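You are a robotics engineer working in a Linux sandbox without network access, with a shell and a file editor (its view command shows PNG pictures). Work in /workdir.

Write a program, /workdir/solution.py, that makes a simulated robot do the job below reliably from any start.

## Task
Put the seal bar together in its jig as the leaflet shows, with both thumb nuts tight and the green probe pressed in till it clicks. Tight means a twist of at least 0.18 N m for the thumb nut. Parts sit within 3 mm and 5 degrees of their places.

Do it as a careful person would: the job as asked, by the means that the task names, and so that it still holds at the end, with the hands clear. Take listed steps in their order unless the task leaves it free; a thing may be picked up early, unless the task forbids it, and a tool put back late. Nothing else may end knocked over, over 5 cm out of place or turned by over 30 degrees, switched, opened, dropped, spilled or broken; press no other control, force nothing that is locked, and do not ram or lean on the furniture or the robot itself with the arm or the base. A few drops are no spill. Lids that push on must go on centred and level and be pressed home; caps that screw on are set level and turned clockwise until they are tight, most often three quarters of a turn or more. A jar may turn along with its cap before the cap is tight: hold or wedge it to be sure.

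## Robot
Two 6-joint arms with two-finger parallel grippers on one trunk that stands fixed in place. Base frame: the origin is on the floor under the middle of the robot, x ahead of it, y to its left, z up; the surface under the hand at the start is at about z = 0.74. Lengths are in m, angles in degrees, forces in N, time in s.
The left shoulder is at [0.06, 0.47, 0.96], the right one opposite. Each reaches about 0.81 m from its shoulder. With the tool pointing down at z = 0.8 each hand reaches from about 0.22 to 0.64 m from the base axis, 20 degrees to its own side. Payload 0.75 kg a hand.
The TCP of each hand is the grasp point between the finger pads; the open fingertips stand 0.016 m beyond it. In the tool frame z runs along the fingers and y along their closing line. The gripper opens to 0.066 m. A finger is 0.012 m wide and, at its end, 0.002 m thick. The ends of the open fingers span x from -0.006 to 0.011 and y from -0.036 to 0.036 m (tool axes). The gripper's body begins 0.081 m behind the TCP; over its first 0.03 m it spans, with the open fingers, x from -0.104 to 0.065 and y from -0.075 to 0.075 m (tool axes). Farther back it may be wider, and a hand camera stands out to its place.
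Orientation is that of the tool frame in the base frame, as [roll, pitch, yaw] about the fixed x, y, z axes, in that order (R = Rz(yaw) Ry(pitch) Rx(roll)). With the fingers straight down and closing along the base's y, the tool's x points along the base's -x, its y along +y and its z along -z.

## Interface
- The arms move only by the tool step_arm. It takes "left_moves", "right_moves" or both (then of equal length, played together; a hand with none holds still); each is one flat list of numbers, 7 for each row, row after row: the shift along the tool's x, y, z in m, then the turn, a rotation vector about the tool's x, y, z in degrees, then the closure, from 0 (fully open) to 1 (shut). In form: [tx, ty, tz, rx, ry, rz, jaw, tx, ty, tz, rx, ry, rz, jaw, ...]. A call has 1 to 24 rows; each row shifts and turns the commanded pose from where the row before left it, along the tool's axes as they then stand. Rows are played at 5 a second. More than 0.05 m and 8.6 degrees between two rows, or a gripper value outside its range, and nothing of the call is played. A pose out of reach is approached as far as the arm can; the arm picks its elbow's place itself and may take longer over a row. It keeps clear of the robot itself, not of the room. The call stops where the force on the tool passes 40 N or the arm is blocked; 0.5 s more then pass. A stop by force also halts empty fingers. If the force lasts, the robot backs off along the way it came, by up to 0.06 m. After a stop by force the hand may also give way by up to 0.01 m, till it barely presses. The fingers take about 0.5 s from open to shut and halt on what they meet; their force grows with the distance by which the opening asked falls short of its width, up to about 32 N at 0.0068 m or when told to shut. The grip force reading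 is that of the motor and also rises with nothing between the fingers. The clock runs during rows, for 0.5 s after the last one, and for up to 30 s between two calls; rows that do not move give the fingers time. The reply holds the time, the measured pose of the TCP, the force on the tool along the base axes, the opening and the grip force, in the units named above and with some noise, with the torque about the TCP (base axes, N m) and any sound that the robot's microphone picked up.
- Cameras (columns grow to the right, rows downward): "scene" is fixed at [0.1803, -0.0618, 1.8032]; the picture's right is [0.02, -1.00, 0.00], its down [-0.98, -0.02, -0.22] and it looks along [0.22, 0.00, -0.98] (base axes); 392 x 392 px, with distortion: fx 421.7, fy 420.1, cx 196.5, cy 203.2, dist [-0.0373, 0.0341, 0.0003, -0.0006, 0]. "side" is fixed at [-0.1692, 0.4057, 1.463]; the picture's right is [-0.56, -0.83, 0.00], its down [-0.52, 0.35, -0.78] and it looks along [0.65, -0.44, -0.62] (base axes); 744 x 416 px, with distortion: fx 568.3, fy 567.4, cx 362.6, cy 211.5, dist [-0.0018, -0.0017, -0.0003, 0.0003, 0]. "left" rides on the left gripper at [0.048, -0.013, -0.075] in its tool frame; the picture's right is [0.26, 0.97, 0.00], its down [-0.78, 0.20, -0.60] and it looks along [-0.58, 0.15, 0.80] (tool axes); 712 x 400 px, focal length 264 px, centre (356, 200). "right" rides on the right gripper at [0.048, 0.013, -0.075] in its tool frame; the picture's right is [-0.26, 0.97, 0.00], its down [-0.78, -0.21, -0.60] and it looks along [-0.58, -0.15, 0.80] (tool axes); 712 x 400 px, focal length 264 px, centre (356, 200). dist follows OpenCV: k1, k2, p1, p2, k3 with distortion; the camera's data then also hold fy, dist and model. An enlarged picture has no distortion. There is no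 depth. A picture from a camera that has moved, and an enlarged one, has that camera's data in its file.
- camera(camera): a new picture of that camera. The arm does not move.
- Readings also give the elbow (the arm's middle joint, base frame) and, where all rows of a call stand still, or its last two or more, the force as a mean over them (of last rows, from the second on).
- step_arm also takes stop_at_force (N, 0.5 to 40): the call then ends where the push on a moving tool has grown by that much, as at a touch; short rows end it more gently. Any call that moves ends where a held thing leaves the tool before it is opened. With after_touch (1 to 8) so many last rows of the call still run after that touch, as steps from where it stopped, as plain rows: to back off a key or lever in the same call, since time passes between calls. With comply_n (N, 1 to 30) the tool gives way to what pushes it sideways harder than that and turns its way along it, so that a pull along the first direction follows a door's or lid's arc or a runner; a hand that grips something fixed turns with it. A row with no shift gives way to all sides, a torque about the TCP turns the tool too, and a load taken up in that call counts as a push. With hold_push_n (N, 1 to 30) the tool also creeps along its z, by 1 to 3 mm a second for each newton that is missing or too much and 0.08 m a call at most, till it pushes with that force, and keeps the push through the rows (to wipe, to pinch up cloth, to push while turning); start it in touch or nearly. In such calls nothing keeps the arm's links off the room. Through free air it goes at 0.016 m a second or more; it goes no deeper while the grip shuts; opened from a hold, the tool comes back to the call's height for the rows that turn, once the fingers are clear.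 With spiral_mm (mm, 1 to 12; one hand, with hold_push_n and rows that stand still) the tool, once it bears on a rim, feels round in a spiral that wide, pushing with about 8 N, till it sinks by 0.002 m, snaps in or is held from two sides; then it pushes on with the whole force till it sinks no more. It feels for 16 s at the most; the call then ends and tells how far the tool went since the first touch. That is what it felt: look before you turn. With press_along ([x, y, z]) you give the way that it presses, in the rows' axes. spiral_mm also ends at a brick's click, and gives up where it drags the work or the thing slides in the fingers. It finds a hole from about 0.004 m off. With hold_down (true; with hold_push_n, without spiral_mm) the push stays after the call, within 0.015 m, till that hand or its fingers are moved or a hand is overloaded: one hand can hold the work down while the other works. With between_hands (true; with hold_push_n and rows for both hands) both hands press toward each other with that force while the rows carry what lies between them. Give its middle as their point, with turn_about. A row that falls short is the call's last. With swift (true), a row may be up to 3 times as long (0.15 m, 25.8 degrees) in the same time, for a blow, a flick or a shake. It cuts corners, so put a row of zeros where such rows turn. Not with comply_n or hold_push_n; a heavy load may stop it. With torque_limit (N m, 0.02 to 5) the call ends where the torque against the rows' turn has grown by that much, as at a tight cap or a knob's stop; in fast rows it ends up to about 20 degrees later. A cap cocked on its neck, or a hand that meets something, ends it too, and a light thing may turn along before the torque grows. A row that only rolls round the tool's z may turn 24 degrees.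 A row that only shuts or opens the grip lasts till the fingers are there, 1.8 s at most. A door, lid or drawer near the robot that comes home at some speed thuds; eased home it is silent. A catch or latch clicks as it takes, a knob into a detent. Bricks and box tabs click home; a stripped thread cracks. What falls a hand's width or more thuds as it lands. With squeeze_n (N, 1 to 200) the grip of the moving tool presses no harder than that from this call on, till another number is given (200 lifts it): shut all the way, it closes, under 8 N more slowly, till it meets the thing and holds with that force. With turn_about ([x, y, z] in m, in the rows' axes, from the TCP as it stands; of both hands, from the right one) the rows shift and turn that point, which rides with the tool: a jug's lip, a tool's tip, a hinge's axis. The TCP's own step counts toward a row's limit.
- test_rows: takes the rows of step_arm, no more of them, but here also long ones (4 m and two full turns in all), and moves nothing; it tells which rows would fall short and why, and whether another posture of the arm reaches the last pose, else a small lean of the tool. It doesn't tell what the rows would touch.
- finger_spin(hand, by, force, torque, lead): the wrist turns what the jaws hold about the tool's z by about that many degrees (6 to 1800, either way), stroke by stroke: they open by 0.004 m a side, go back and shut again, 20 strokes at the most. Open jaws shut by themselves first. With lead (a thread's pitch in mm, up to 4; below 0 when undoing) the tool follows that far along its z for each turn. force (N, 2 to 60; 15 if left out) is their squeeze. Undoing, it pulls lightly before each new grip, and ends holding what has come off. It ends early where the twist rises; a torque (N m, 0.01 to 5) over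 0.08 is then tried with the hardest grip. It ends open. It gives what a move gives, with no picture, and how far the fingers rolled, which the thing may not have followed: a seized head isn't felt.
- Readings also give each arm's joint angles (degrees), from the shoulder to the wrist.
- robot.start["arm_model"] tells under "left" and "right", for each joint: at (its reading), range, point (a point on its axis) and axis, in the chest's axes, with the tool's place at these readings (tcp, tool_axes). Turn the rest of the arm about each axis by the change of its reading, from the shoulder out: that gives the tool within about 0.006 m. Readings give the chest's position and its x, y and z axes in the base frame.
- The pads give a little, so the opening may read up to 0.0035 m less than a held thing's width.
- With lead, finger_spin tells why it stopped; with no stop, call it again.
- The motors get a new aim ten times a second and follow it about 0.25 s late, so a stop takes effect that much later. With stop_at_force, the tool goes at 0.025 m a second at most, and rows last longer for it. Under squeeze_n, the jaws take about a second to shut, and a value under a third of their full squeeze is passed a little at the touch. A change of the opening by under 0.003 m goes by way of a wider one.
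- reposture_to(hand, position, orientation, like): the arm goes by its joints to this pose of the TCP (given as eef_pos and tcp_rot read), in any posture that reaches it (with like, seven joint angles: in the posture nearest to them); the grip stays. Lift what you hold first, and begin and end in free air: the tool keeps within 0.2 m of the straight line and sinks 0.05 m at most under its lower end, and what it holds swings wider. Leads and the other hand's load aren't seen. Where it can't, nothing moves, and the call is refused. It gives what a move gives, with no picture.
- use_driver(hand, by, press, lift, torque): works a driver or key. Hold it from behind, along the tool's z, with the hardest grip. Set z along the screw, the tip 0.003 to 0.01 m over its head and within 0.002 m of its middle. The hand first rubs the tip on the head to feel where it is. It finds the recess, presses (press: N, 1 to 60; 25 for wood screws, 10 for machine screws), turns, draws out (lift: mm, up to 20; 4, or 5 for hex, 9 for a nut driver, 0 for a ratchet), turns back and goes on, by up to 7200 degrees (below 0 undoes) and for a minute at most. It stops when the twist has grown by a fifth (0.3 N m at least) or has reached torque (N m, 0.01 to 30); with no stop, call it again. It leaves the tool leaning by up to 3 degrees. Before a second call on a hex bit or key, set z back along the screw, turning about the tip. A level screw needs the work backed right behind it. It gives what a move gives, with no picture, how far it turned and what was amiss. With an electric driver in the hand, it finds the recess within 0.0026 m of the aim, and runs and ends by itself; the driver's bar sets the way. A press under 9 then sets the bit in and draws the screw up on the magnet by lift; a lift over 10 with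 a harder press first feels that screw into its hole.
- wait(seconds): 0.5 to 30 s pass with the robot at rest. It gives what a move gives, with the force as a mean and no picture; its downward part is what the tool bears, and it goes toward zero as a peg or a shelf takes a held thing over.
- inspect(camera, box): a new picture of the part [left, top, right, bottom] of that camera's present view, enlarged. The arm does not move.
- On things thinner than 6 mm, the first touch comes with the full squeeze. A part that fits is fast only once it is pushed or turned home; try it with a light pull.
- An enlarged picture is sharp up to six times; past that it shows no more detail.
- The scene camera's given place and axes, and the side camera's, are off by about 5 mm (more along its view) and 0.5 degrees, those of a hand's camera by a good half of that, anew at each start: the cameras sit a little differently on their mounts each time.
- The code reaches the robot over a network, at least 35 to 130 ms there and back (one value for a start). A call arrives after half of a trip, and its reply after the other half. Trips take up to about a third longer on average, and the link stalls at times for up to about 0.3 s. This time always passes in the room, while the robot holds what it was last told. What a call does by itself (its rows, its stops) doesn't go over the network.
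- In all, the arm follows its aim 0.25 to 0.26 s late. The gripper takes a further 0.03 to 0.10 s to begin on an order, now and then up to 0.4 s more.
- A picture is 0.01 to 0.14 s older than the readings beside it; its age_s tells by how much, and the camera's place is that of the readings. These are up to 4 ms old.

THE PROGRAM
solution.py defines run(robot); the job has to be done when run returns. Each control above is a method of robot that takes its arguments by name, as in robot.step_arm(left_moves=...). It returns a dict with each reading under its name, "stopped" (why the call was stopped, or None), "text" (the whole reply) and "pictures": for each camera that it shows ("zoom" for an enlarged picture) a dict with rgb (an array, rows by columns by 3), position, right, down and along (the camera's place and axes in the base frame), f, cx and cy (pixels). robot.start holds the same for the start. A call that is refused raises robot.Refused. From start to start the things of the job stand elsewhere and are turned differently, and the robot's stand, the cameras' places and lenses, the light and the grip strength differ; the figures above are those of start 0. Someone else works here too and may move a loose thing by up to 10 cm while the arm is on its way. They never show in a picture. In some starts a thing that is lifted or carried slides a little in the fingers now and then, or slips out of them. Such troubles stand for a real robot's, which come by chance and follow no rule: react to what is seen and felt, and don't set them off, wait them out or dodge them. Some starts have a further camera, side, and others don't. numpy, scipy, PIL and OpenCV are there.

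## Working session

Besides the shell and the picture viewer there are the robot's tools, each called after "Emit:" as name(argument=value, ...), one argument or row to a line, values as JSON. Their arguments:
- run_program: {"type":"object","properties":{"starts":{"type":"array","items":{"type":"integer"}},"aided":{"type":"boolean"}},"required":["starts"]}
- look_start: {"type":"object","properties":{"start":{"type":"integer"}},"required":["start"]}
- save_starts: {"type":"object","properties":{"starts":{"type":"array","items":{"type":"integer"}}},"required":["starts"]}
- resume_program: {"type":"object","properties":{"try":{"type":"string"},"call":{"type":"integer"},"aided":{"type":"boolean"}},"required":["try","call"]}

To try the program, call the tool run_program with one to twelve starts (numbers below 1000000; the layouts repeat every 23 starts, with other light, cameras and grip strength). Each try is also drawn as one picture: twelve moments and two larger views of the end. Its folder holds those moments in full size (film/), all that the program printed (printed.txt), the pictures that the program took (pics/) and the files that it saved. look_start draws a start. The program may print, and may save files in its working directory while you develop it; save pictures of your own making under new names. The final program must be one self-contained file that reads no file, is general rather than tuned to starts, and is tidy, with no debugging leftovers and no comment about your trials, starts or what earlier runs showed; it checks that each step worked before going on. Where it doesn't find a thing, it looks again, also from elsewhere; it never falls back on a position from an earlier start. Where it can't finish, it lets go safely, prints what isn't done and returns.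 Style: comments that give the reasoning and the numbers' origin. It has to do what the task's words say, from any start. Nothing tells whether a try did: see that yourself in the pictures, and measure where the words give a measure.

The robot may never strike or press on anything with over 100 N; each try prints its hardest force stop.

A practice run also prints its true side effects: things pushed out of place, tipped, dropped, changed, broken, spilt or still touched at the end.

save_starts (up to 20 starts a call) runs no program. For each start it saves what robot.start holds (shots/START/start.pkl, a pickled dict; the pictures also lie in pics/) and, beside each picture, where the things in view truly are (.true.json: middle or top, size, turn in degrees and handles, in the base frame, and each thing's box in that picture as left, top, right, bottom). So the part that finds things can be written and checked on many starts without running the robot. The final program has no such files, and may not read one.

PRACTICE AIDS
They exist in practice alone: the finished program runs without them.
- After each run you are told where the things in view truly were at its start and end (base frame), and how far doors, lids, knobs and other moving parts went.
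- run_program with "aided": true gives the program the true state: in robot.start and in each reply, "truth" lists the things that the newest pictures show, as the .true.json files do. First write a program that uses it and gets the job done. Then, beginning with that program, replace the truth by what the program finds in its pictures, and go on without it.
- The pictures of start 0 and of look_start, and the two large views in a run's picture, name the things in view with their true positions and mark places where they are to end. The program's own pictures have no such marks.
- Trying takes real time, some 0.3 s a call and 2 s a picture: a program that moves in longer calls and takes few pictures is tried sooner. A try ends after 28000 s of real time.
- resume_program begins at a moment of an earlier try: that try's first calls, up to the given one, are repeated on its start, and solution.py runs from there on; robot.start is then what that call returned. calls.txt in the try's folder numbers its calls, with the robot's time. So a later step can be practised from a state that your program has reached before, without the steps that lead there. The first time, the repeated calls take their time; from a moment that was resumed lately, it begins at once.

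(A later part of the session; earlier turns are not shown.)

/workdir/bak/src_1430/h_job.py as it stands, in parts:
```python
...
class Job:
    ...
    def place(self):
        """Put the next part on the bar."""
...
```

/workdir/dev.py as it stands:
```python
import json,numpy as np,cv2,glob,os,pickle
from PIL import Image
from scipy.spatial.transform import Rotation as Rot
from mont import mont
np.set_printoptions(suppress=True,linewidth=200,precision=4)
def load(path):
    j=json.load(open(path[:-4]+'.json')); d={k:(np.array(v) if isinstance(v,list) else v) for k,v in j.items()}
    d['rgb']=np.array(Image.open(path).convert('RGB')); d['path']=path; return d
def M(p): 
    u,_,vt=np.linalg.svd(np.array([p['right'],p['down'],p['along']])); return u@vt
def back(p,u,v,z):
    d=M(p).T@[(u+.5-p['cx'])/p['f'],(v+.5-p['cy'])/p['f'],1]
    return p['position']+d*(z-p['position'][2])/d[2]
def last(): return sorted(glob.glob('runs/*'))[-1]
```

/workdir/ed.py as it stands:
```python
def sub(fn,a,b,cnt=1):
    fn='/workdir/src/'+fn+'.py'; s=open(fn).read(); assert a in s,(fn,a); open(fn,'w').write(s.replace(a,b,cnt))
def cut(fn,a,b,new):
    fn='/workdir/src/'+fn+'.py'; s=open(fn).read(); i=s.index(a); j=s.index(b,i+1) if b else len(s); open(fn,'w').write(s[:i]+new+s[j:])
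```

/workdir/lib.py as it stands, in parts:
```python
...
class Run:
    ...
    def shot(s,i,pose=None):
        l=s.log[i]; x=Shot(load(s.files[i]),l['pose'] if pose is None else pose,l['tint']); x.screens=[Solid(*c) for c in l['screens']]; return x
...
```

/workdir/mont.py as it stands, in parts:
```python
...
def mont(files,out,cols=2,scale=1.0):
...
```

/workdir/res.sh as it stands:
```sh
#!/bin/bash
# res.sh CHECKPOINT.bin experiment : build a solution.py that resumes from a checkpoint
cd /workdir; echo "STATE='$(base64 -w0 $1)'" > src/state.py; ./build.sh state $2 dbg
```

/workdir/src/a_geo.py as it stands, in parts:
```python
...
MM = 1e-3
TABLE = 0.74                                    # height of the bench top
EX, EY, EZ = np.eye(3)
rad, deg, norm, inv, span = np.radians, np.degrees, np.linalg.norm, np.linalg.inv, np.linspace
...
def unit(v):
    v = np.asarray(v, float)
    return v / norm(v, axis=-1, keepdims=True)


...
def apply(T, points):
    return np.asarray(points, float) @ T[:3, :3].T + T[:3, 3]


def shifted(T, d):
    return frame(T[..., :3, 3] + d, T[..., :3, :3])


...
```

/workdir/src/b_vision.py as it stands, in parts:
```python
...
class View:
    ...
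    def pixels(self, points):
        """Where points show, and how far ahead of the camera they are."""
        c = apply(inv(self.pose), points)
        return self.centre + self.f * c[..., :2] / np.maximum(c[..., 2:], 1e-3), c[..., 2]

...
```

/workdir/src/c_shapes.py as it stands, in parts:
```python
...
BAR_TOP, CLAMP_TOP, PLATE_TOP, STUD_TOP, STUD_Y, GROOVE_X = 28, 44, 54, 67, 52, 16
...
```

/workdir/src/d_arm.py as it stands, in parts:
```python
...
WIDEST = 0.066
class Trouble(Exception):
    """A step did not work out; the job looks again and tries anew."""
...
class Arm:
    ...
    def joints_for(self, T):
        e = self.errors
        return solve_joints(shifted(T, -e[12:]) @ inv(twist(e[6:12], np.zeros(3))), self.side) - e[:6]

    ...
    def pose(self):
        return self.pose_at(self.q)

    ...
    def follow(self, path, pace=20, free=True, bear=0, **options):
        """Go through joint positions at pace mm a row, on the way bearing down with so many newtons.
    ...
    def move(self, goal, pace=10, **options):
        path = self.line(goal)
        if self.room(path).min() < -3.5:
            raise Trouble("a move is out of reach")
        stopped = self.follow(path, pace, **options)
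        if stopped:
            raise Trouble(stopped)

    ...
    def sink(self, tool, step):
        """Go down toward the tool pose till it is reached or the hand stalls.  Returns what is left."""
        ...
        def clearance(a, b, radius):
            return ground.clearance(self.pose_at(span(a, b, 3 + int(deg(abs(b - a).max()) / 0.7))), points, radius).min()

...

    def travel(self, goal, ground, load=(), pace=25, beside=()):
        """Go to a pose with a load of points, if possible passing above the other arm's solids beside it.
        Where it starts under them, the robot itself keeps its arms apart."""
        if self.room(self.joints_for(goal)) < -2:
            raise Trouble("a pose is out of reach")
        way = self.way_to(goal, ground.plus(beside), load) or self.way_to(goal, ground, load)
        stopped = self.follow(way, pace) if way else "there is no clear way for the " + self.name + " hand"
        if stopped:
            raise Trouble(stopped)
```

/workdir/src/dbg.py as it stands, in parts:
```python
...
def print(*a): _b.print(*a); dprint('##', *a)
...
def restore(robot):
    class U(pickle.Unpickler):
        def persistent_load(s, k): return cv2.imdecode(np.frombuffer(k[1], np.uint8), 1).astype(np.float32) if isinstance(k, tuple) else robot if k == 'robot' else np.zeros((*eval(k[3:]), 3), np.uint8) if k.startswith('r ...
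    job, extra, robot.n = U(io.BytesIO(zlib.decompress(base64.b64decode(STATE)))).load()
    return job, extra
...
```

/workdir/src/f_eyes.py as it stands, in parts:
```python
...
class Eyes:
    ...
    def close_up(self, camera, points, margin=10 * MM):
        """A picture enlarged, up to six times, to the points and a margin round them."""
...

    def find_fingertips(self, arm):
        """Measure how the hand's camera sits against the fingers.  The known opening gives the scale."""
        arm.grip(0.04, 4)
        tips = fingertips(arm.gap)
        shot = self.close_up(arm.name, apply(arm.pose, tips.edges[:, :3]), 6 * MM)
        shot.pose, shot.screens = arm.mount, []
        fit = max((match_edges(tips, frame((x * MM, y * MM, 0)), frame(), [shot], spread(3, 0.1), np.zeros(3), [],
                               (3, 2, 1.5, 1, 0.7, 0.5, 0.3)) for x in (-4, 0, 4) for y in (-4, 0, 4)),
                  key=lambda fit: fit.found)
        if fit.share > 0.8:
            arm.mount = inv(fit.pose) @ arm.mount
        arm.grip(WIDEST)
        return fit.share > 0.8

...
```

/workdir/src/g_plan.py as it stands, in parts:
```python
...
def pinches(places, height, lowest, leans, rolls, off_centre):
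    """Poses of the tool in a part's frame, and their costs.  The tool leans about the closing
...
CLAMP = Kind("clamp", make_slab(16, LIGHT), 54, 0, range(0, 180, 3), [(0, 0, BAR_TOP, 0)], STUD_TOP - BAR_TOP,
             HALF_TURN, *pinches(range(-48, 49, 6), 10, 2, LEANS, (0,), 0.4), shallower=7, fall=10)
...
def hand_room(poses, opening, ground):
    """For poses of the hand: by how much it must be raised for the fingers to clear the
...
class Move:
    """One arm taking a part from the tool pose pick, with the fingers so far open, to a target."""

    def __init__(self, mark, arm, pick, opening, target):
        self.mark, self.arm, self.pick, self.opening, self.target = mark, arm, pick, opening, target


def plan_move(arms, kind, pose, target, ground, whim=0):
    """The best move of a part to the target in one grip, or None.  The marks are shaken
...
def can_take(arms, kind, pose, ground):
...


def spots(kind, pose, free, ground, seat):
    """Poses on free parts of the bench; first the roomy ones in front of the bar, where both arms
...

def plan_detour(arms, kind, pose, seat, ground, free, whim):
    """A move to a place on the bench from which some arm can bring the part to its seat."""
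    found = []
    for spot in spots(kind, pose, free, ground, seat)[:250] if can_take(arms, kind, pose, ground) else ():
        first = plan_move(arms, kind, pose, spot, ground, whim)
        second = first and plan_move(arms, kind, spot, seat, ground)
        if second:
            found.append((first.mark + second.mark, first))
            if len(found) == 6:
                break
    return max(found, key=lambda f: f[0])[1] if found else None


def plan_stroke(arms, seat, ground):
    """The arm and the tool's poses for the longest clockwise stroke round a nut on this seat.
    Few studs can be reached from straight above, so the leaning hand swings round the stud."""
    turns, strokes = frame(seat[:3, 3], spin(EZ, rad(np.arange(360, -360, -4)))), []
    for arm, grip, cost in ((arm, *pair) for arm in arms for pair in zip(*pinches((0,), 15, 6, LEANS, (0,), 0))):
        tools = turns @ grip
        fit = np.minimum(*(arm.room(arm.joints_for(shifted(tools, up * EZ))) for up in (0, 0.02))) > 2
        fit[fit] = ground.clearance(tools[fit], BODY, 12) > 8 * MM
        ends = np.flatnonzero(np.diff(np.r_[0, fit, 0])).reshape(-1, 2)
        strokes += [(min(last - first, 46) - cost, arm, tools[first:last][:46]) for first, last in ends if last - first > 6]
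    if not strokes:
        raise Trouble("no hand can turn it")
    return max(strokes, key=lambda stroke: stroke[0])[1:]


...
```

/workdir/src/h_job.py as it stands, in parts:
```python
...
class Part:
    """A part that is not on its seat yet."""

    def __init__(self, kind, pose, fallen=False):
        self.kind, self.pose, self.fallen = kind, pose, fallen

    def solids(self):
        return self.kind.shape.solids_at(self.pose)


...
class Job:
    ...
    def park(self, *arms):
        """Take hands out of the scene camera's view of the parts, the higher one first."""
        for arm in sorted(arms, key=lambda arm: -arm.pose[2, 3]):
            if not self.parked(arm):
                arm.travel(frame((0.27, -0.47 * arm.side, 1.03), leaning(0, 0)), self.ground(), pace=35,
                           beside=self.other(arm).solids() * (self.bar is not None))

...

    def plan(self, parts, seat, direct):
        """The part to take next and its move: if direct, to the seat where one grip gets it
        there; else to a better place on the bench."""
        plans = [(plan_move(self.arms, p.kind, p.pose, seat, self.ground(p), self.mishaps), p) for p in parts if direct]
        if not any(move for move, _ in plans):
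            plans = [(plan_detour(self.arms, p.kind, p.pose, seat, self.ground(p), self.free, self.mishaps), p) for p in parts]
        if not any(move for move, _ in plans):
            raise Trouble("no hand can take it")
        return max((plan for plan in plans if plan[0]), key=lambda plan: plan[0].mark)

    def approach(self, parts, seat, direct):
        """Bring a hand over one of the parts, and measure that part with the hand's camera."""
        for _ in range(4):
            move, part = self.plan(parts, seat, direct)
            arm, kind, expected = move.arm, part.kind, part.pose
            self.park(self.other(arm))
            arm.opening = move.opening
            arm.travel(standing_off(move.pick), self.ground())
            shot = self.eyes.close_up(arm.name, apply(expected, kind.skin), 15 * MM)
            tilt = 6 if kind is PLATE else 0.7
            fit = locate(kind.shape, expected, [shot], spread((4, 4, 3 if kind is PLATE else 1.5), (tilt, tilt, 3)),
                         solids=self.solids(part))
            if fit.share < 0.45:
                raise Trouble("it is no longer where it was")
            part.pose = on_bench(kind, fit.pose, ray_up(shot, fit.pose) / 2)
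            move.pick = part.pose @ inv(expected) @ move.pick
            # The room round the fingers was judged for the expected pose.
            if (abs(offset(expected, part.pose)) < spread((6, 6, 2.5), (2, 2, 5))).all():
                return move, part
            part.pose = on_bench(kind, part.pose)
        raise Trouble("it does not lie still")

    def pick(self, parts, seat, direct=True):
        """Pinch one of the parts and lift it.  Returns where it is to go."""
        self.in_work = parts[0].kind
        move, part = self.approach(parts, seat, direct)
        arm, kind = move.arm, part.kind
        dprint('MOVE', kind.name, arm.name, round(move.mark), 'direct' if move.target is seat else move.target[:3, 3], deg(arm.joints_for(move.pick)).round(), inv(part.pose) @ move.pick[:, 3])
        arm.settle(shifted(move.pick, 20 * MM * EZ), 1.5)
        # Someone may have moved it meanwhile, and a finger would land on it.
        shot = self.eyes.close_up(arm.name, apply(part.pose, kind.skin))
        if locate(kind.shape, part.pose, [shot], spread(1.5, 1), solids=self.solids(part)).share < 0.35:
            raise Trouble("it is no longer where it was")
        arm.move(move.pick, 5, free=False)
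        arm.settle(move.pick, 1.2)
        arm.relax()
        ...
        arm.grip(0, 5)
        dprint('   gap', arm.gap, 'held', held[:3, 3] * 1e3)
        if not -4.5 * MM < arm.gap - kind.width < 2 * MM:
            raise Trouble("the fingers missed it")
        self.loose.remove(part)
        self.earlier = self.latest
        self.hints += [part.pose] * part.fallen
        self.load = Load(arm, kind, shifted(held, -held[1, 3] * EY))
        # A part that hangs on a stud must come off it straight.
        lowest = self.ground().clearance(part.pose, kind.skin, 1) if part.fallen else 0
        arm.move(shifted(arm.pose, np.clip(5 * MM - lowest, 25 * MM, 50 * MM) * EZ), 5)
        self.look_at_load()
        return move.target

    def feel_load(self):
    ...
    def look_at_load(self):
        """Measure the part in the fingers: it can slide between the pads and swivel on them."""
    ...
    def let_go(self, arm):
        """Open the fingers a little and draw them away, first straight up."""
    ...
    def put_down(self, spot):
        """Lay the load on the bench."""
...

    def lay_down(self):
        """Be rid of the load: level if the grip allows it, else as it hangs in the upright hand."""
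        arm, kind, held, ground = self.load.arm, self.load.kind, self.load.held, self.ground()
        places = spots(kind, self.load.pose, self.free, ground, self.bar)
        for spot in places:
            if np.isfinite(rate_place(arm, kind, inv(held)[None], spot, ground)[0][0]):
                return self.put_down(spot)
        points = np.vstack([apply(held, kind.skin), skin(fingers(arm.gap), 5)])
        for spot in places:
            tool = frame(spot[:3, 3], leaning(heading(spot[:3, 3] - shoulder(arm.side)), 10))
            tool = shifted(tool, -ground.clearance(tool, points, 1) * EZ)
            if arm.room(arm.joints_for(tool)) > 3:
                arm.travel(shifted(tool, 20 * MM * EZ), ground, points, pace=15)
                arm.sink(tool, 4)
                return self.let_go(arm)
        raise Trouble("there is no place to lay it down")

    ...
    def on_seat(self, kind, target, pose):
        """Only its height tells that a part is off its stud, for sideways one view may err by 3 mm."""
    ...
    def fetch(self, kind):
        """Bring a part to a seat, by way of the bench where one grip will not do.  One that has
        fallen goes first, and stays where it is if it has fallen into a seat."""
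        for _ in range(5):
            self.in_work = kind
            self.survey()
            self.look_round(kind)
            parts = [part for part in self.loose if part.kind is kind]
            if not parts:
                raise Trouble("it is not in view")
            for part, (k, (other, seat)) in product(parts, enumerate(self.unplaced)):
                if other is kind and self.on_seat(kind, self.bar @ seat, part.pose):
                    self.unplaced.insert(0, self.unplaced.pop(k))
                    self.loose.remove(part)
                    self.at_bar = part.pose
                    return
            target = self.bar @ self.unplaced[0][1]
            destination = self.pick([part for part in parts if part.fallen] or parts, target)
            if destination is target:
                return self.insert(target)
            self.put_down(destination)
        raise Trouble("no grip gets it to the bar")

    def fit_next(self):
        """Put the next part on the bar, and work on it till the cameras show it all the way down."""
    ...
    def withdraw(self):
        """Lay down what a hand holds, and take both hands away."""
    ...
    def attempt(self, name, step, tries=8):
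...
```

```bash
cd /workdir && grep -n "fit CLAMP" runs/025_start30/dbg.txt | cut -c1-110 | sed -n '1,40p'; cat show.py
```

```text
9:   fit CLAMP [('scene', 11)] 309 1.0 moved [ 2.6  0.2 -0. ] [ 0.  -0.   1.3] sd [0.1 0.1 0.1 0.1 0.1 0. ]
49:   fit CLAMP [('scene', 38)] 309 1.0 moved [ 2.6  0.2 -0. ] [ 0.  -0.   1.3] sd [0.1 0.1 0.1 0.1 0.1 0. ]
73:   fit CLAMP [('scene', 53)] 309 1.0 moved [ 2.6  0.2 -0. ] [ 0.  -0.   1.3] sd [0.1 0.1 0.1 0.1 0.1 0. ]
86:   fit CLAMP [('scene', 64)] 308 1.0 moved [ 2.6  0.2 -0. ] [ 0.  -0.   1.3] sd [0.1 0.1 0.1 0.1 0.1 0. ]
125:   fit CLAMP [('scene', 90)] 308 1.0 moved [ 2.6  0.2 -0. ] [ 0.  -0.   1.3] sd [0.1 0.1 0.1 0.1 0.1 0. ]
172:   fit CLAMP [('scene', 118)] 309 1.0 moved [ 2.6  0.2 -0. ] [ 0.  -0.   1.3] sd [0.1 0.1 0.1 0.1 0.1 0. ]
178:   fit CLAMP [('left', 123)] 130 0.96 moved [ 0.5 -0.7 -0.2] [ 0.  -0.1  0.1] sd [0.2 0.1 0.2 0.3 0.3 0.1]
180:   fit CLAMP [('left', 124)] 127 0.93 moved [-0.  -0.2 -0.2] [-0.1 -0.  -0. ] sd [0.1 0.1 0.1 0.3 0.2 0.1]
183:   fit CLAMP [('left', 125)] 113 0.9 moved [0.3 0.1 0.3] [0.  0.1 0.1] sd [0.1 0.  0.1 0.3 0.1 0.1]
185:   fit CLAMP [('left', 126)] 114 0.9 moved [-0.2  0.   0.2] [ 0.2  0.1 -0. ] sd [0.1 0.  0.1 0.3 0.1 0.1]
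194:   fit CLAMP [('scene', 131)] 327 0.92 moved [ 2.2  2.9 -0. ] [ 0.   0.  -0.2] sd [0.  0.1 0.1 0.1 0.1 0. 
200:   fit CLAMP [('right', 136)] 183 0.96 moved [ 0.4 -0.3 -0.2] [ 0.2 -0.1  0. ] sd [0.1 0.1 0.1 0.1 0.3 0. 
202:   fit CLAMP [('right', 137)] 158 0.93 moved [0.  0.  0.2] [-0.1 -0.3  0. ] sd [0.1 0.1 0.1 0.1 0.3 0. ]
205:   fit CLAMP [('right', 138)] 100 0.83 moved [-0.   0.1  0.2] [ 0.   0.1 -0.3] sd [0.1 0.  0.1 0.3 0.1 0.2
214:   fit CLAMP [('scene', 143)] 134 0.43 moved [-1.2 -0.3 -0. ] [-0.  -0.   0.9] sd [0.1 0.1 0.1 0.1 0.1 0.1
215:   fit CLAMP [('scene', 144)] 132 0.43 moved [-1.9 -2.2 -0. ] [ 0.  -0.   3.9] sd [0.1 0.1 0.1 0.1 0.1 0.1
216:   fit CLAMP [('scene', 145)] 123 0.35 moved [-2.6  3.7  0. ] [-0.   0.   0.1] sd [0.1 0.1 0.1 0.1 0.1 0.1
217:   fit CLAMP [('scene', 146)] 88 0.25 moved [-2.8  3.7 -0. ] [-0. -0.  0.] sd [0.1 0.1 0.1 0.1 0.1 0.1]
218:   fit CLAMP [('scene', 147)] 123 0.35 moved [-0.2  2.   0. ] [-0.   0.   3.1] sd [0.1 0.1 0.1 0.1 0.1 0.1
219:   fit CLAMP [('scene', 148)] 96 0.27 moved [-0.5  2.   0. ] [ 0.  -0.   3.1] sd [0.1 0.1 0.1 0.1 0.1 0.1]
220:   fit CLAMP [('scene', 149)] 103 0.29 moved [3.4 3.3 0. ] [-0.   0.   0.2] sd [0.1 0.1 0.1 0.1 0.1 0.1]
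221:   fit CLAMP [('scene', 150)] 71 0.2 moved [-2.8  3.3  0. ] [-0.  -0.   0.2] sd [0.1 0.1 0.1 0.1 0.1 0.1]
226:   fit CLAMP [('scene', 155)] 222 0.93 moved [0.7 0.8 4.4] [ -1.3 -15.8  -2.5] sd [0.4 0.2 1.  0.3 0.8 0.1
227:   fit CLAMP [('scene', 155)] 229 0.96 moved [1.1 1.  2. ] [ -2.6 -14.6  -2.7] sd [0.4 0.2 1.  0.3 0.6 0.1
228:   fit CLAMP [('scene', 156)] 223 0.93 moved [2.5 2.5 4.8] [ -2.2 -15.6   3.5] sd [0.4 0.2 1.  0.3 0.8 0.1
229:   fit CLAMP [('scene', 156)] 230 0.96 moved [3.  2.7 2.2] [ -3.5 -14.3   3.2] sd [0.4 0.2 0.9 0.2 0.6 0.1
230:   fit CLAMP [('scene', 157)] 221 0.92 moved [21.3  0.6  5.2] [ -1.5 -15.5  -2.5] sd [0.4 0.2 1.  0.3 0.8 
231:   fit CLAMP [('scene', 157)] 229 0.96 moved [22.8  1.5  2.2] [  1.2 -21.9  -1.8] sd [0.4 0.2 0.9 0.2 0.6 
232:   fit CLAMP [('scene', 158)] 221 0.92 moved [ 3.2 -1.7  4.7] [ -1.8 -15.7   0.5] sd [0.4 0.2 1.  0.3 0.8 
233:   fit CLAMP [('scene', 158)] 228 0.95 moved [ 3.6 -1.5  2.7] [ -2.8 -14.7   0.3] sd [0.4 0.2 1.  0.3 0.7 
234:   fit CLAMP [('scene', 159)] 222 0.93 moved [ 2.6 -3.4  4.6] [ -2.2 -15.6   3.5] sd [0.4 0.2 1.  0.3 0.8 
235:   fit CLAMP [('scene', 159)] 230 0.96 moved [ 3.  -3.2  2.6] [ -3.1 -14.7   3.3] sd [0.4 0.2 1.  0.3 0.7 
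237:   fit CLAMP [('left', 161), ('scene', 156)] 466 0.78 moved [-0.6 -0.7  2.5] [-0.5 -0.5 -0.2] sd [0.  0.  
238:   fit CLAMP [('left', 161), ('scene', 156)] 465 0.78 moved [-0.3  0.4 12.4] [ -4.  -14.8   3.1] sd [0.  0
239:   fit CLAMP [('left', 161), ('scene', 156)] 466 0.78 moved [2.3 2.  4.7] [ -4.  -14.8   3.1] sd [0.  0.  
242:   fit CLAMP [('right', 162)] 125 1.0 moved [ 0.4  0.3 -0.5] [-0.1  0.1  0.1] sd [0.1 0.2 0.1 0.1 0.3 0.1]
244:   fit CLAMP [('right', 163)] 135 1.0 moved [0.2 0.2 0.1] [-0.1  0.1  0. ] sd [0.1 0.2 0.1 0.1 0.3 0.1]
247:   fit CLAMP [('right', 164)] 138 0.97 moved [-1.8  0.1 -0.1] [-0.3 -0.3  0.3] sd [0.1 0.1 0.1 0.2 0.1 0.1
256:   fit CLAMP [('scene', 169)] 139 0.45 moved [1.4 1.8 0. ] [-0.  -0.   0.8] sd [0.1 0.1 0.1 0.1 0.1 0.1]
257:   fit CLAMP [('scene', 170)] 132 0.43 moved [-2.6  2.9 -0. ] [-0.   0.   3.9] sd [0.1 0.1 0.1 0.1 0.1 0.1
from lib import *
import sys
r=Run(sys.argv[1]); mont([r.show(int(i),len(sys.argv[2])>1) for i in sys.argv[4:]],'v/a.png',int(sys.argv[2][0]),float(sys.argv[3]))
```

```bash
cd /workdir && grep -n "fit CLAMP" runs/025_start30/dbg.txt | cut -c1-80 | sed -n '48,75p'; cat > p3.py <<'EOF'
from lib import *
import sys
r=Run(sys.argv[1]); mont([r.shot(int(i)).rgb.astype(np.uint8) for i in sys.argv[4:]],'v/a.png',int(sys.argv[2][0]),float(sys.argv[3]))
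EOF
python3 p3.py 025_start30 3 0.8 118 156 183 123 189 190
```

```text
269:   fit CLAMP [('scene', 181)] 291 0.94 moved [-2.4 -1.5  1.7] [ 0.8  8.5 -1.
270:   fit CLAMP [('scene', 182)] 291 0.94 moved [-0.4  3.2  1.6] [0.9 8.5 4.1] 
271:   fit CLAMP [('scene', 182)] 290 0.94 moved [-0.5  3.2  1.8] [1.1 8.5 4.2] 
272:   fit CLAMP [('scene', 183)] 291 0.94 moved [-2.4 19.4  1.8] [ 0.5  8.6 -1.
273:   fit CLAMP [('scene', 183)] 293 0.95 moved [ 0.6 19.6 -1.4] [-0.  -7.1 -2.
274:   fit CLAMP [('scene', 184)] 292 0.95 moved [-2.7  2.   1.4] [0.8 8.5 1.2] 
275:   fit CLAMP [('scene', 184)] 292 0.95 moved [-1.   2.2 -0.7] [0.1 0.8 0.9] 
276:   fit CLAMP [('scene', 185)] 291 0.94 moved [-0.4  3.2  1.5] [1.  8.5 4.1] 
277:   fit CLAMP [('scene', 185)] 290 0.94 moved [-0.5  3.2  1.8] [1.1 8.5 4.2] 
278:   fit CLAMP [('scene', 186)] 68 0.28 moved [ 4.9 -9.6  0.6] [-2.5 -2.6 -0.5
279:   fit CLAMP [('scene', 187)] 67 0.28 moved [-0.5  3.7  0.2] [-0.6 -3.  -0.1
281:   fit CLAMP [('left', 189), ('scene', 183)] 576 0.94 moved [ 0.5  0.2 -1.5]
282:   fit CLAMP [('left', 189), ('scene', 183)] 575 0.94 moved [-3.1 18.7  4. ]
283:   fit CLAMP [('left', 189), ('scene', 183)] 575 0.94 moved [ 1.1 19.8 -2.8]
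286:   fit CLAMP [('right', 190)] 115 0.91 moved [0.4 0.1 0.6] [-0.1  0.3  0.1] 
288:   fit CLAMP [('right', 191)] 126 0.94 moved [ 0.2  0.2 -0.1] [0.1 0.1 0. ] 
291:   fit CLAMP [('right', 192)] 127 0.9 moved [-1.9  0.   0.5] [ 0.1 -0.7  0. 
293:   fit CLAMP [('right', 193)] 129 0.91 moved [-0.  -0.   0.1] [-0.1 -0.   0.
296:   fit CLAMP [('left', 194), ('scene', 196)] 305 0.88 moved [-0.4 -0.4 -0.5]
300:   fit CLAMP [('left', 197), ('scene', 199)] 289 0.85 moved [ 0.1 -0.3 -0.2]
323:   fit CLAMP [('left', 200), ('scene', 202)] 235 0.77 moved [-0.4 -0.2  0.5]
327:   fit CLAMP [('left', 203), ('scene', 205)] 440 0.91 moved [-0.  -0.6  5.7]
329:   fit CLAMP [('left', 203), ('scene', 205)] 439 0.91 moved [ 0.  -0.  -0.2]
332:   fit CLAMP [('left', 206), ('scene', 208)] 466 0.92 moved [ 0.  -0.6  5.6]
334:   fit CLAMP [('left', 206), ('scene', 208)] 466 0.92 moved [ 0.1  0.  -0.3]
341:   fit CLAMP [('scene', 213)] 126 0.35 moved [-2.5  3.7  0. ] [-0.   0.   0.
342:   fit CLAMP [('scene', 214)] 87 0.25 moved [-2.8  3.8 -0. ] [-0. -0. -0.] s
343:   fit CLAMP [('scene', 215)] 122 0.34 moved [-0.2  2.   0. ] [-0.  -0.   3.
```

View /workdir/v/a.png

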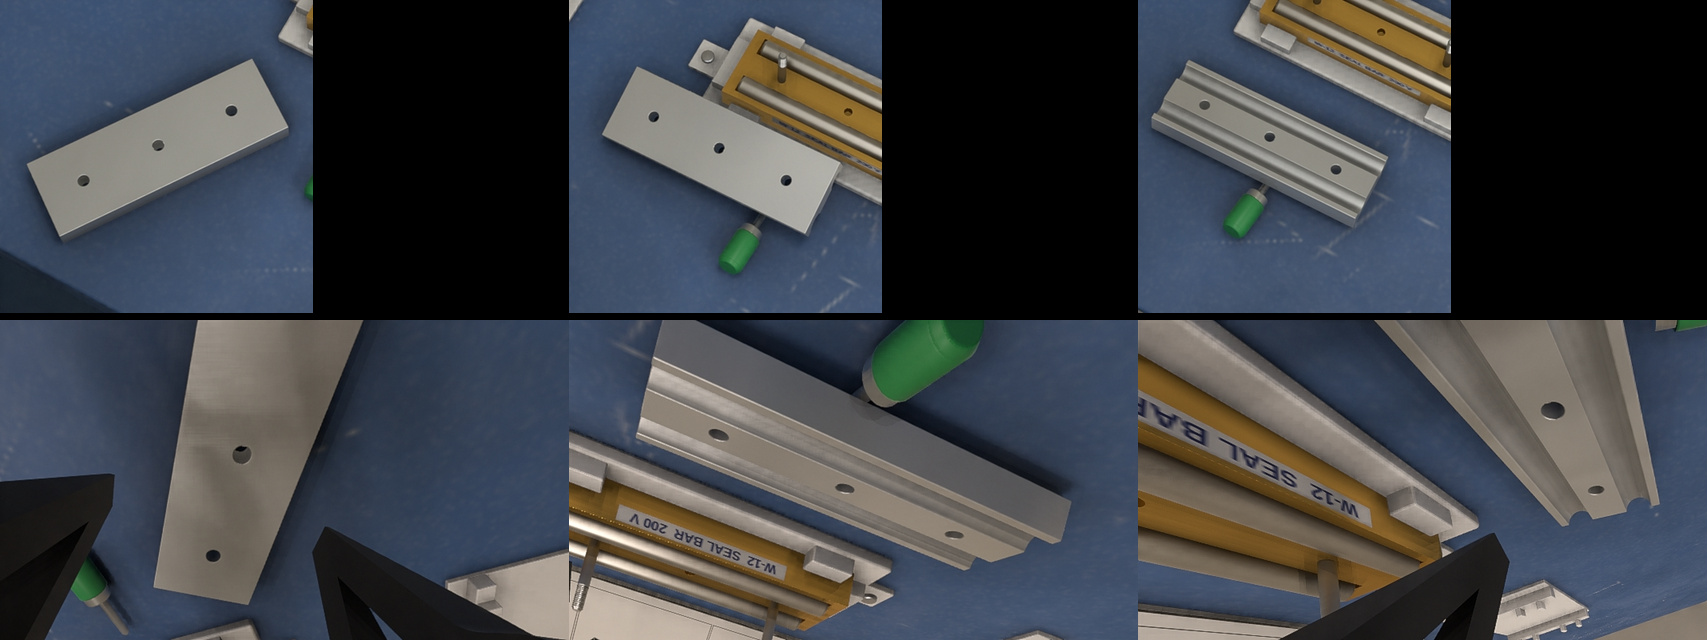

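```bash
cd /workdir && cat > p4.py <<'EOF'
from lib import *
def stripes(shot, pose):
    across = span(-24, 24, 25)
    face = apply(pose, np.dstack(np.broadcast_arrays(across, span(-70, 70, 29)[:, None], 16)) * MM)
    light = cv2.remap(shot.rgb.mean(2), shot.pixels(face)[0].astype(np.float32), None, cv2.INTER_LINEAR)
    profile = np.log(np.median(light, 0)+1)
    return (profile - np.polyval(np.polyfit(across, profile, 2), across)).std()
for d in sorted(glob.glob('runs/02[2-5]_*')):
    n=d[5:]
    try: r=Run(n)
    except Exception as e: continue
    out=[]
    for i,l in enumerate(r.log):
        if l['camera']=='scene':
            fs=[f for f in l['fits'] if f['name']=='CLAMP' and f['share']>.6]
            if fs and len(out)<(40 if '30' in n else 9) and (i%3==0 or '30' in n):
                f=max(fs,key=lambda f:f['share'])
                try: out.append('%.3f'%stripes(r.shot(i,f['pose']),f['T']))
                except Exception as e: pass
    print(n,' '.join(out))
EOF
python3 p4.py
```

```text
022_start0 0.002
022_start10 0.002 0.002
022_start11 0.005 0.175 0.168 0.179 0.298
022_start19 0.005 0.005 0.005 0.004 0.007
022_start3 0.009
022_start6 0.005 0.009 0.011 0.006 0.005
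023_start0 0.003 0.002 0.002
023_start1 
023_start10 0.029 0.031 0.002
023_start11 0.150 0.140 0.149 0.407
023_start12 0.232 0.079 0.243 0.007
023_start19 0.007 0.006
023_start4 0.004 0.003 0.003 0.037 0.034 0.003
023_start5 0.004
023_start7 0.004 0.158 0.078
023_start8 0.005 0.006 0.005 0.007 0.006 0.005
023_start9 0.007 0.007 0.006 0.007 0.268 0.248
024_start0 0.002 0.002
024_start1 0.005 0.004 0.010 0.009 0.008
024_start19 0.006 0.125 0.122 0.077 0.120
024_start5 0.004 0.004 0.004 0.004 0.071 0.073 0.069 0.006
024_start7 0.004
024_start8 0.006 0.002 0.003 0.003 0.003
025_start25 0.005 0.052 0.050 0.049 0.088
025_start26 0.012 0.012 0.004 0.004
025_start29 0.019 0.076 0.082 0.059 0.078
025_start30 0.004 0.004 0.004 0.004 0.004 0.003 0.006 0.009 0.010 0.008 0.009 0.009 0.205 0.203 0.202 0.205 0.202 0.185 0.181 0.172 0.225 0.251 0.204 0.199 0.211 0.224 0.224 0.183 0.187 0.215 0.210 0.220 0.225 0.225 0.224 0.198 0.194 0.206 0.191 0.194
025_start36 0.002 0.149 0.147 0.152 0.236
025_start37 0.002 0.041 0.043 0.034 0.011
025_start38 0.004 0.004
025_start39 0.004
025_start40 0.002
025_start41 0.010 0.009
```

```bash
cd /workdir && sed -i "s/f\['share'\]>.6\]/f['share']>.48 and len(f['group'])==1]/; s/ and (i%3==0 or '30' in n)//; s/'%.3f'%stripes/'%d:%.3f'%(i,stripes/; s/f\['T'\]))$/f['T'])))/" p4.py && python3 p4.py | cut -c1-200
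```

```text
022_start0 11:0.002 38:0.002 52:0.002 63:0.002 91:0.002 121:0.002
022_start10 11:0.002 39:0.002 50:0.003 78:0.002 106:0.001
022_start11 11:0.005 38:0.005 53:0.005 64:0.005 96:0.005 140:0.006
022_start19 11:0.006 39:0.005 50:0.005 75:0.005 102:0.005 154:0.005 178:0.005 189:0.004 201:0.007
022_start3 11:0.009 38:0.009 52:0.009 63:0.009 91:0.009 118:0.008
022_start6 11:0.004 39:0.005 50:0.005 83:0.004 119:0.004
023_start0 11:0.002 38:0.002 52:0.003 63:0.003 78:0.002 90:0.002 164:0.002 185:0.002
023_start1 11:0.003 38:0.004 49:0.004 70:0.004 91:0.004
023_start10 11:0.002 38:0.002 49:0.002 74:0.002 98:0.001 117:0.002
023_start11 11:0.005 38:0.005 50:0.005 61:0.006 95:0.005 119:0.006
023_start12 11:0.006 38:0.007 49:0.007 77:0.006 101:0.006
023_start19 11:0.005 38:0.007 49:0.006 70:0.006 91:0.007 112:0.007 133:0.007 153:0.007 180:0.006
023_start4 11:0.004 38:0.004 49:0.004 70:0.003 91:0.004 112:0.003 186:0.004 220:0.004 243:0.003
023_start5 11:0.003 37:0.003 48:0.004 62:0.004 83:0.003 97:0.004 118:0.004 139:0.003 160:0.003
023_start7 11:0.004 38:0.004 49:0.004 70:0.004 124:0.004 150:0.004 203:0.004 215:0.003
023_start8 11:0.005 38:0.006 49:0.005 70:0.006 99:0.005 120:0.006 141:0.005 162:0.007 174:0.006
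023_start9 11:0.007 39:0.007 51:0.007 66:0.006 114:0.007 133:0.007 158:0.008 177:0.004
024_start0 11:0.002 38:0.002 53:0.002 64:0.002 93:0.002 167:0.002 219:0.002
024_start1 11:0.003 38:0.004 49:0.004 64:0.004 86:0.004 108:0.005 146:0.004 171:0.004 184:0.010
024_start19 11:0.006 38:0.006 49:0.006 81:0.006 106:0.006
024_start5 11:0.004 37:0.004 48:0.004 63:0.004 76:0.005 133:0.004 147:0.004 219:0.004
024_start7 11:0.005 38:0.004 49:0.004 78:0.004 152:0.004 184:0.004 197:0.010
024_start8 11:0.005 38:0.005 49:0.005 81:0.006 109:0.005
025_start25 11:0.005 38:0.006 49:0.005 75:0.005 100:0.006
025_start26 11:0.012 38:0.012 51:0.012 67:0.011 82:0.012 102:0.012 119:0.013 145:0.012 173:0.011
025_start29 11:0.019 38:0.020 49:0.020 78:0.019 109:0.020
025_start30 11:0.004 38:0.004 53:0.004 64:0.004 90:0.004 118:0.003 131:0.006 155:0.009 156:0.010 157:0.008 158:0.009 159:0.009 181:0.205 182:0.203 183:0.202 184:0.205 185:0.202 222:0.204 223:0.199 224
025_start36 11:0.002 38:0.003 49:0.002 75:0.002 103:0.003
025_start37 11:0.002 38:0.002 49:0.003 81:0.002 112:0.003
025_start38 11:0.003 34:0.004 45:0.004 74:0.004 108:0.004
025_start39 11:0.005 38:0.004 49:0.004 75:0.004 103:0.005 113:0.003 118:0.002 119:0.002 121:0.003
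025_start40 11:0.002 38:0.002 49:0.002 75:0.002 107:0.002
025_start41 11:0.009 39:0.010 51:0.009 83:0.009 115:0.009
```

```bash
cd /workdir && cat n7.py; echo ------; cat k2.py | head -40; ls runs/025_start26/*.bin | head -40 | xargs -n1 basename | tr '\n' ' '
```

```text
from k2 import *
np.set_printoptions(suppress=True,linewidth=200,precision=0)
seen=set()
for k in range(20):
    bar,loose,rack,base=layout(k)
    key=tuple((bar[:2,3]*20).round())+tuple((rack[:2,3]*50).round())
    if key in seen: continue
    seen.add(key); out=f'{k} {bar[:2,3]*1e3}'
    hs=[l for l in loose if l[0] is HEATER]; stack=BAR
    for seat in HEATER.seats:
        g=lambda h: base.plus(stack.solids_at(bar)+RACK.solids_at(rack)+sol([l for l in loose if l is not h]))
        ms=[(plan_move(arms,HEATER,h[1],bar@seat,g(h)),h) for h in hs]; ms=[m for m in ms if m[0]]
        if not ms: out+=' | none'; h=hs[0]
        else:
            m,h=max(ms,key=lambda m:m[0].mark); held=inv(m.pick)@h[1]
            marks,tools=rate_place(m.arm,HEATER,inv(held)[None],bar@seat,g(h)); 
            out+=f' | {m.arm.name} {m.mark:.0f} raised {(tools[0]@held-bar@seat)[2,3]*1e3:.1f} y {(inv(h[1])@m.pick)[1,3]*1e3:.0f} q {deg(m.arm.joints_for(tools[0]))}'
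        hs=[x for x in hs if x is not h]; loose=[l for l in loose if l is not h]; stack=stack.plus(HEATER.shape,seat)
    print(out,flush=True)
------
from lib import *
import sys,time
class FakeArm(Arm):
    def __init__(s,name): s.name=name; s.side=1 if name=='right' else -1; s.errors=np.zeros(15)
arms=[FakeArm('left'),FakeArm('right')]
K={x.name:x for x in(HEATER,CLAMP,PLATE,NUT,PROBE)}
def layout(k):
    log,_=pickle.load(open(f'runs/{"011" if k<10 else "012"}_start{k}/log.pkl','rb')); bar=log[4]['fits'][0]['T']
    loose,rack=pickle.load(open(f'v/lay{k}.pkl','rb'))
    base=Relief(np.full(GRID.shape[:2],TABLE,np.float32)).plus([DECK,box((bar[0,3]*1e3+135,900),(bar[1,3]*1e3-210,bar[1,3]*1e3+210),(700,1010))])
    return bar,[(K[n],T) for n,T in loose],rack,base
sol=lambda L:[s for kind,T in L for s in kind.shape.solids_at(T)]
if __name__=='__main__':
  for k in map(int,sys.argv[1:]):
    bar,loose,rack,base=layout(k); print('==',k,bar[:2,3].round(3))
    full=BAR
    for kind in (HEATER,CLAMP,PLATE,NUT):
        for s in kind.seats: full=full.plus(kind.shape,s)
    for item in loose:
        kind,T=item; out=f'{kind.name} rel {((T-bar)[:3,3]*1e3).round()} yaw {heading(T[:3,1]):.0f} tilt {deg(np.arccos(T[2,2])):.0f}'
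        for stack in (BAR,full):
            g=base.plus(stack.solids_at(bar)+RACK.solids_at(rack)+sol([l for l in loose if l is not item]))
            for a in arms:
                m=[rate(a,kind,kind.grips,T,g,min(WIDEST,kind.width+sp*MM),kind.shallower)[0] for sp in (12,6)]
                out+=f' | {a.name[0]} '+'/'.join(str(np.isfinite(x).sum()) for x in m)
        print('  ',out)
cp_clamp_over_453.bin cp_heater_over_273.bin cp_heater_over_347.bin cp_left1_1129.bin cp_left2_920.bin cp_left3_550.bin cp_left4_479.bin cp_left5_380.bin cp_left6_300.bin cp_left7_234.bin cp_nut_over_600.bin cp_nut_over_973.bin cp_nut_standing_1006.bin cp_nut_standing_759.bin cp_plate_over_523.bin cp_probe_over_1173.bin cp_probe_standing_1203.bin cp_trouble_121.bin cp_trouble_149.bin cp_trouble_406.bin cp_trouble_86.bin cp_trouble_932.bin 
```

```bash
cd /workdir && cat ed.py && cat > e1.py <<'EOF'
from ed import *
# parking teaches the leads nothing
sub('d_arm','''    def travel(self, goal, ground, load=(), pace=25, beside=()):''','''    def travel(self, goal, ground, load=(), pace=25, beside=(), **options):''')
sub('d_arm','''self.follow(way, pace) if way else''','''self.follow(way, pace, **options) if way else''')
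sub('h_job','''        """Take hands out of the scene camera's view of the parts, the higher one first."""''','''        """Take hands out of the scene camera's view of the parts, the higher one first.  Folded up
        so, an arm lags in other ways than at work, and nothing is to be learnt from that."""''')
sub('h_job','''self.ground(), pace=35,
                           beside''','''self.ground(), pace=35, free=False,
                           beside''')
# grooves
sub('f_eyes','''    def find_fingertips(self, arm):''','''    def sees_grooves(self, pose):
        """Whether the clamp lies with its grooves up.  They make the lightness across its face
        waver by a fifth; over the smooth back it wavers by a fiftieth at the most."""
        across = span(-24, 24, 25)
        face = apply(pose, np.dstack(np.broadcast_arrays(across, span(-70, 70, 29)[:, None], CLAMP_TOP - BAR_TOP)) * MM)
        shot = self.close_up("scene", face.reshape(-1, 3))
        light = cv2.remap(shot.rgb.mean(2), shot.pixels(face)[0].astype(np.float32), None, cv2.INTER_LINEAR)
        profile = np.log(np.median(light, 0) + 1)
        return (profile - np.polyval(np.polyfit(across, profile, 2), across)).std() > 0.07

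    def find_fingertips(self, arm):''')
sub('g_plan','''    """One arm taking a part from the tool pose pick, with the fingers so far open, to a target."""''',
'''    """One arm taking a part from the tool pose pick, with the fingers so far open, to a target.
    Without a target it turns the part over."""''')
cut('g_plan','def plan_detour(','def plan_stroke(','''def plan_detour(arms, kind, pose, seat, ground, free, whim, onward):
    """A move to a place on the bench for which onward has a further move."""
    found = []
    for spot in spots(kind, pose, free, ground, seat)[:250] if can_take(arms, kind, pose, ground) else ():
        first = plan_move(arms, kind, pose, spot, ground, whim)
        second = first and onward(spot)
        if second:
            found.append((first.mark + second.mark, first))
            if len(found) == 6:
                break
    return max(found, key=lambda f: f[0])[1] if found else None


def somersault(tool, clamp):
    """The tool's poses that turn the clamp over in its place.  Pinched lightly 14 mm from one end,
    it swivels on the pads: the first arc stands it on its far end, and when it has been set back
    by its length the second one lays it down on its other face."""
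    along = np.sign((clamp - tool)[:3, 3] @ clamp[:3, 1]) * unit(clamp[:3, 1] * [1, 1, 0])
    angles = rad(np.arange(0, 91, 6))
    ahead, up = 146 * (1 - np.cos(angles)) + 8 * np.sin(angles), 146 * np.sin(angles) - 8 * (1 - np.cos(angles))
    first, second = (shifted(tool, (np.outer(s, along) + np.outer(up, EZ)) * MM) for s in (ahead, 132 - ahead))
    return first, second[::-1]


def plan_somersault(arms, pose, ground, whim=0):
    """The best move that turns the clamp over, if it lies flat and with room at both ends."""
    ends = shifted(pose, np.outer((-0.02, 0.02), pose[:3, 1]))
    if apply(pose, CLAMP.skin)[:, 2].max() > TABLE + 20 * MM or ground.clearance(ends, CLAMP.skin, 3).min() < -3 * MM:
        return None
    moves, rng = [], np.random.default_rng(whim)
    for arm, turn, grip in product(arms, CLAMP.turns, pinches((-66, 66), 9, 2.5, range(-32, 33, 8), (0,), 0)[0]):
        tools = np.vstack(somersault(pose @ turn @ grip, pose))
        room = arm.room(arm.joints_for(shifted(tools, 0.01 * EZ))).min()
        if room > 5:
            raised, marks = hand_room(tools, WIDEST, ground)
            mark = marks.min() + 2.5 * np.sqrt(min(room, 25)) + whim * rng.uniform(-1, 1)
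            if np.isfinite(mark) and raised.max() < 2 * MM:
                moves.append(Move(mark, arm, shifted(tools[0], raised[0] * EZ), WIDEST, None))
    return max(moves, key=lambda move: move.mark, default=None)


''')
sub('h_job','''    """A part that is not on its seat yet."""
''','''    """A part that is not on its seat yet."""

    upturned = False
''')
cut('h_job','    def plan(self, parts, seat, direct):','    def approach(','''    def plan(self, parts, seat, direct):
        """The part to take next and its move: if direct, to the seat where one grip gets it there,
        or onto its other face if need be; else to a place on the bench from which that can be done."""
        def onward(part, ground, pose, whim=0):
            if part.upturned:
                return plan_somersault(self.arms, pose, ground, whim)
            return plan_move(self.arms, part.kind, pose, seat, ground, whim)

        grounds = [(part, self.ground(part)) for part in parts]
        plans = [(onward(p, ground, p.pose, self.mishaps), p) for p, ground in grounds if direct]
        if not any(move for move, _ in plans):
            plans = [(plan_detour(self.arms, p.kind, p.pose, seat, ground, self.free, self.mishaps, partial(onward, p, ground)), p)
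                     for p, ground in grounds]
        if not any(move for move, _ in plans):
            raise Trouble("no hand can take it")
        return max((plan for plan in plans if plan[0]), key=lambda plan: plan[0].mark)

''')
sub('h_job','''        """Pinch one of the parts and lift it.  Returns where it is to go."""''','''        """Pinch one of the parts and lift it.  Returns where it is to go; nowhere, if it is to be turned over."""''')
sub('h_job',''''direct' if move.target is seat else move.target[:3, 3]''',''''direct' if move.target is seat else 'turn' if move.target is None else move.target[:3, 3]''')
sub('h_job','''        # A part that hangs on a stud must come off it straight.
        lowest = self.ground().clearance(part.pose, kind.skin, 1) if part.fallen else 0
        arm.move(shifted(arm.pose, np.clip(5 * MM - lowest, 25 * MM, 50 * MM) * EZ), 5)
        self.look_at_load()
        return move.target
''','''        if move.target is not None:
            # A part that hangs on a stud must come off it straight.
            lowest = self.ground().clearance(part.pose, kind.skin, 1) if part.fallen else 0
            arm.move(shifted(arm.pose, np.clip(5 * MM - lowest, 25 * MM, 50 * MM) * EZ), 5)
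            self.look_at_load()
        return move.target
''')
sub('h_job','''    def lay_down(self):''','''    def turn_over(self):
        """Turn the clamp over.  A third of the full squeeze bears its 3 N but lets it swivel;
        going down, the hand bears on it so that its lower end stays put."""
        arm = self.load.arm
        up, down = somersault(arm.pose, self.load.pose)
        arm.grip(arm.gap - 2.3 * MM)
        stopped = arm.follow(arm.joints_for(up), 8, free=False)
        if not stopped:
            for tool in up[-1], down[0]:
                arm.move(shifted(tool, 15 * MM * EZ), 8)
            arm.sink(down[0], 5)
            stopped = arm.follow(arm.joints_for(down), 8, free=False, bear=4)
        self.let_go(arm)
        if stopped:
            raise Trouble(stopped)

    def lay_down(self):''')
sub('h_job','''            for part, (k, (other, seat)) in product(parts, enumerate(self.unplaced)):
                if other is kind and self.on_seat(kind, self.bar @ seat, part.pose):''','''            parts[0].upturned = kind is CLAMP and self.eyes.sees_grooves(parts[0].pose)
            for part, (k, (other, seat)) in product(parts, enumerate(self.unplaced)):
                if other is kind and not part.upturned and self.on_seat(kind, self.bar @ seat, part.pose):''')
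sub('h_job','''            self.put_down(destination)
        raise''','''            self.turn_over() if destination is None else self.put_down(destination)
        raise''')
EOF
python3 e1.py && ./res.sh runs/025_start30/cp_trouble_367.bin r0; cat src/r0.py; ls runs | tail -3
```

```text
def sub(fn,a,b,cnt=1):
    fn='/workdir/src/'+fn+'.py'; s=open(fn).read(); assert a in s,(fn,a); open(fn,'w').write(s.replace(a,b,cnt))
def cut(fn,a,b,new):
    fn='/workdir/src/'+fn+'.py'; s=open(fn).read(); i=s.index(a); j=s.index(b,i+1) if b else len(s); open(fn,'w').write(s[:i]+new+s[j:])

def run(robot):
    job, x = restore(robot)
    job.begin = job.make_room = lambda: None
    job.work()
025_start39
025_start40
025_start41
```

```bash
cd /workdir && cat > src/r1.py <<'EOF'

def run(robot):
    # go on from a "trouble" checkpoint, and stop once the part in work is fitted
    job, x = restore(robot)
    kept = [(job.in_work, job.hints, job.earlier)]
    def step():
        if kept:
            job.in_work, job.hints, job.earlier = kept.pop()
            raise Trouble('resumed')
        job.fit_next()
    job.attempt('fitting', step)
    job.withdraw()
EOF
./res.sh runs/025_start30/cp_trouble_367.bin r1
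```

```text
(no output)
```

Emit:
resume_program(
  try="025_start30",
  call=367,
  aided=true,
)

```text
start 30: the program ran to its end; ended at 890 s after 393 calls; force stops 0; side effects: none; picture: runs/026_start30/film.png
truly, at the start (base frame, m): cartridge heater middle [0.519, 0.24, 0.76], turned -90.0 degrees; cartridge heater middle [0.573, 0.24, 0.76], turned -90.0 degrees; heater clamp middle [0.378, 0.092, 0.748], turned 145.0 degrees; insulating plate middle [0.383, -0.255, 0.754], turned 22.0 degrees; thumb nut middle [0.559, -0.249, 0.749], turned -136.0 degrees; thumb nut middle [0.502, -0.321, 0.749], turned 119.0 degrees; temperature probe middle [0.611, -0.044, 0.749], turned 135.0 degrees; seal bar middle [0.525, -0.05, 0.778], turned -90.0 degrees
truly, at the end (base frame, m): cartridge heater middle [0.508, -0.051, 0.768], turned -90.0 degrees; cartridge heater middle [0.541, -0.052, 0.768], turned -90.0 degrees; heater clamp middle [0.418, -0.001, 0.752], turned 91.0 degrees; insulating plate middle [0.383, -0.255, 0.754], turned 22.0 degrees; thumb nut middle [0.559, -0.249, 0.749], turned -136.0 degrees; thumb nut middle [0.502, -0.321, 0.749], turned 119.0 degrees; temperature probe middle [0.381, -0.013, 0.748], turned 78.0 degrees
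While fitting: resumed
While fitting: it is not in view
While fitting: no hand can take it
While fitting: it is not in view
While fitting: it is not in view
While fitting: no hand can take it
While fitting: no hand can take it
While fitting: it is not in view
```

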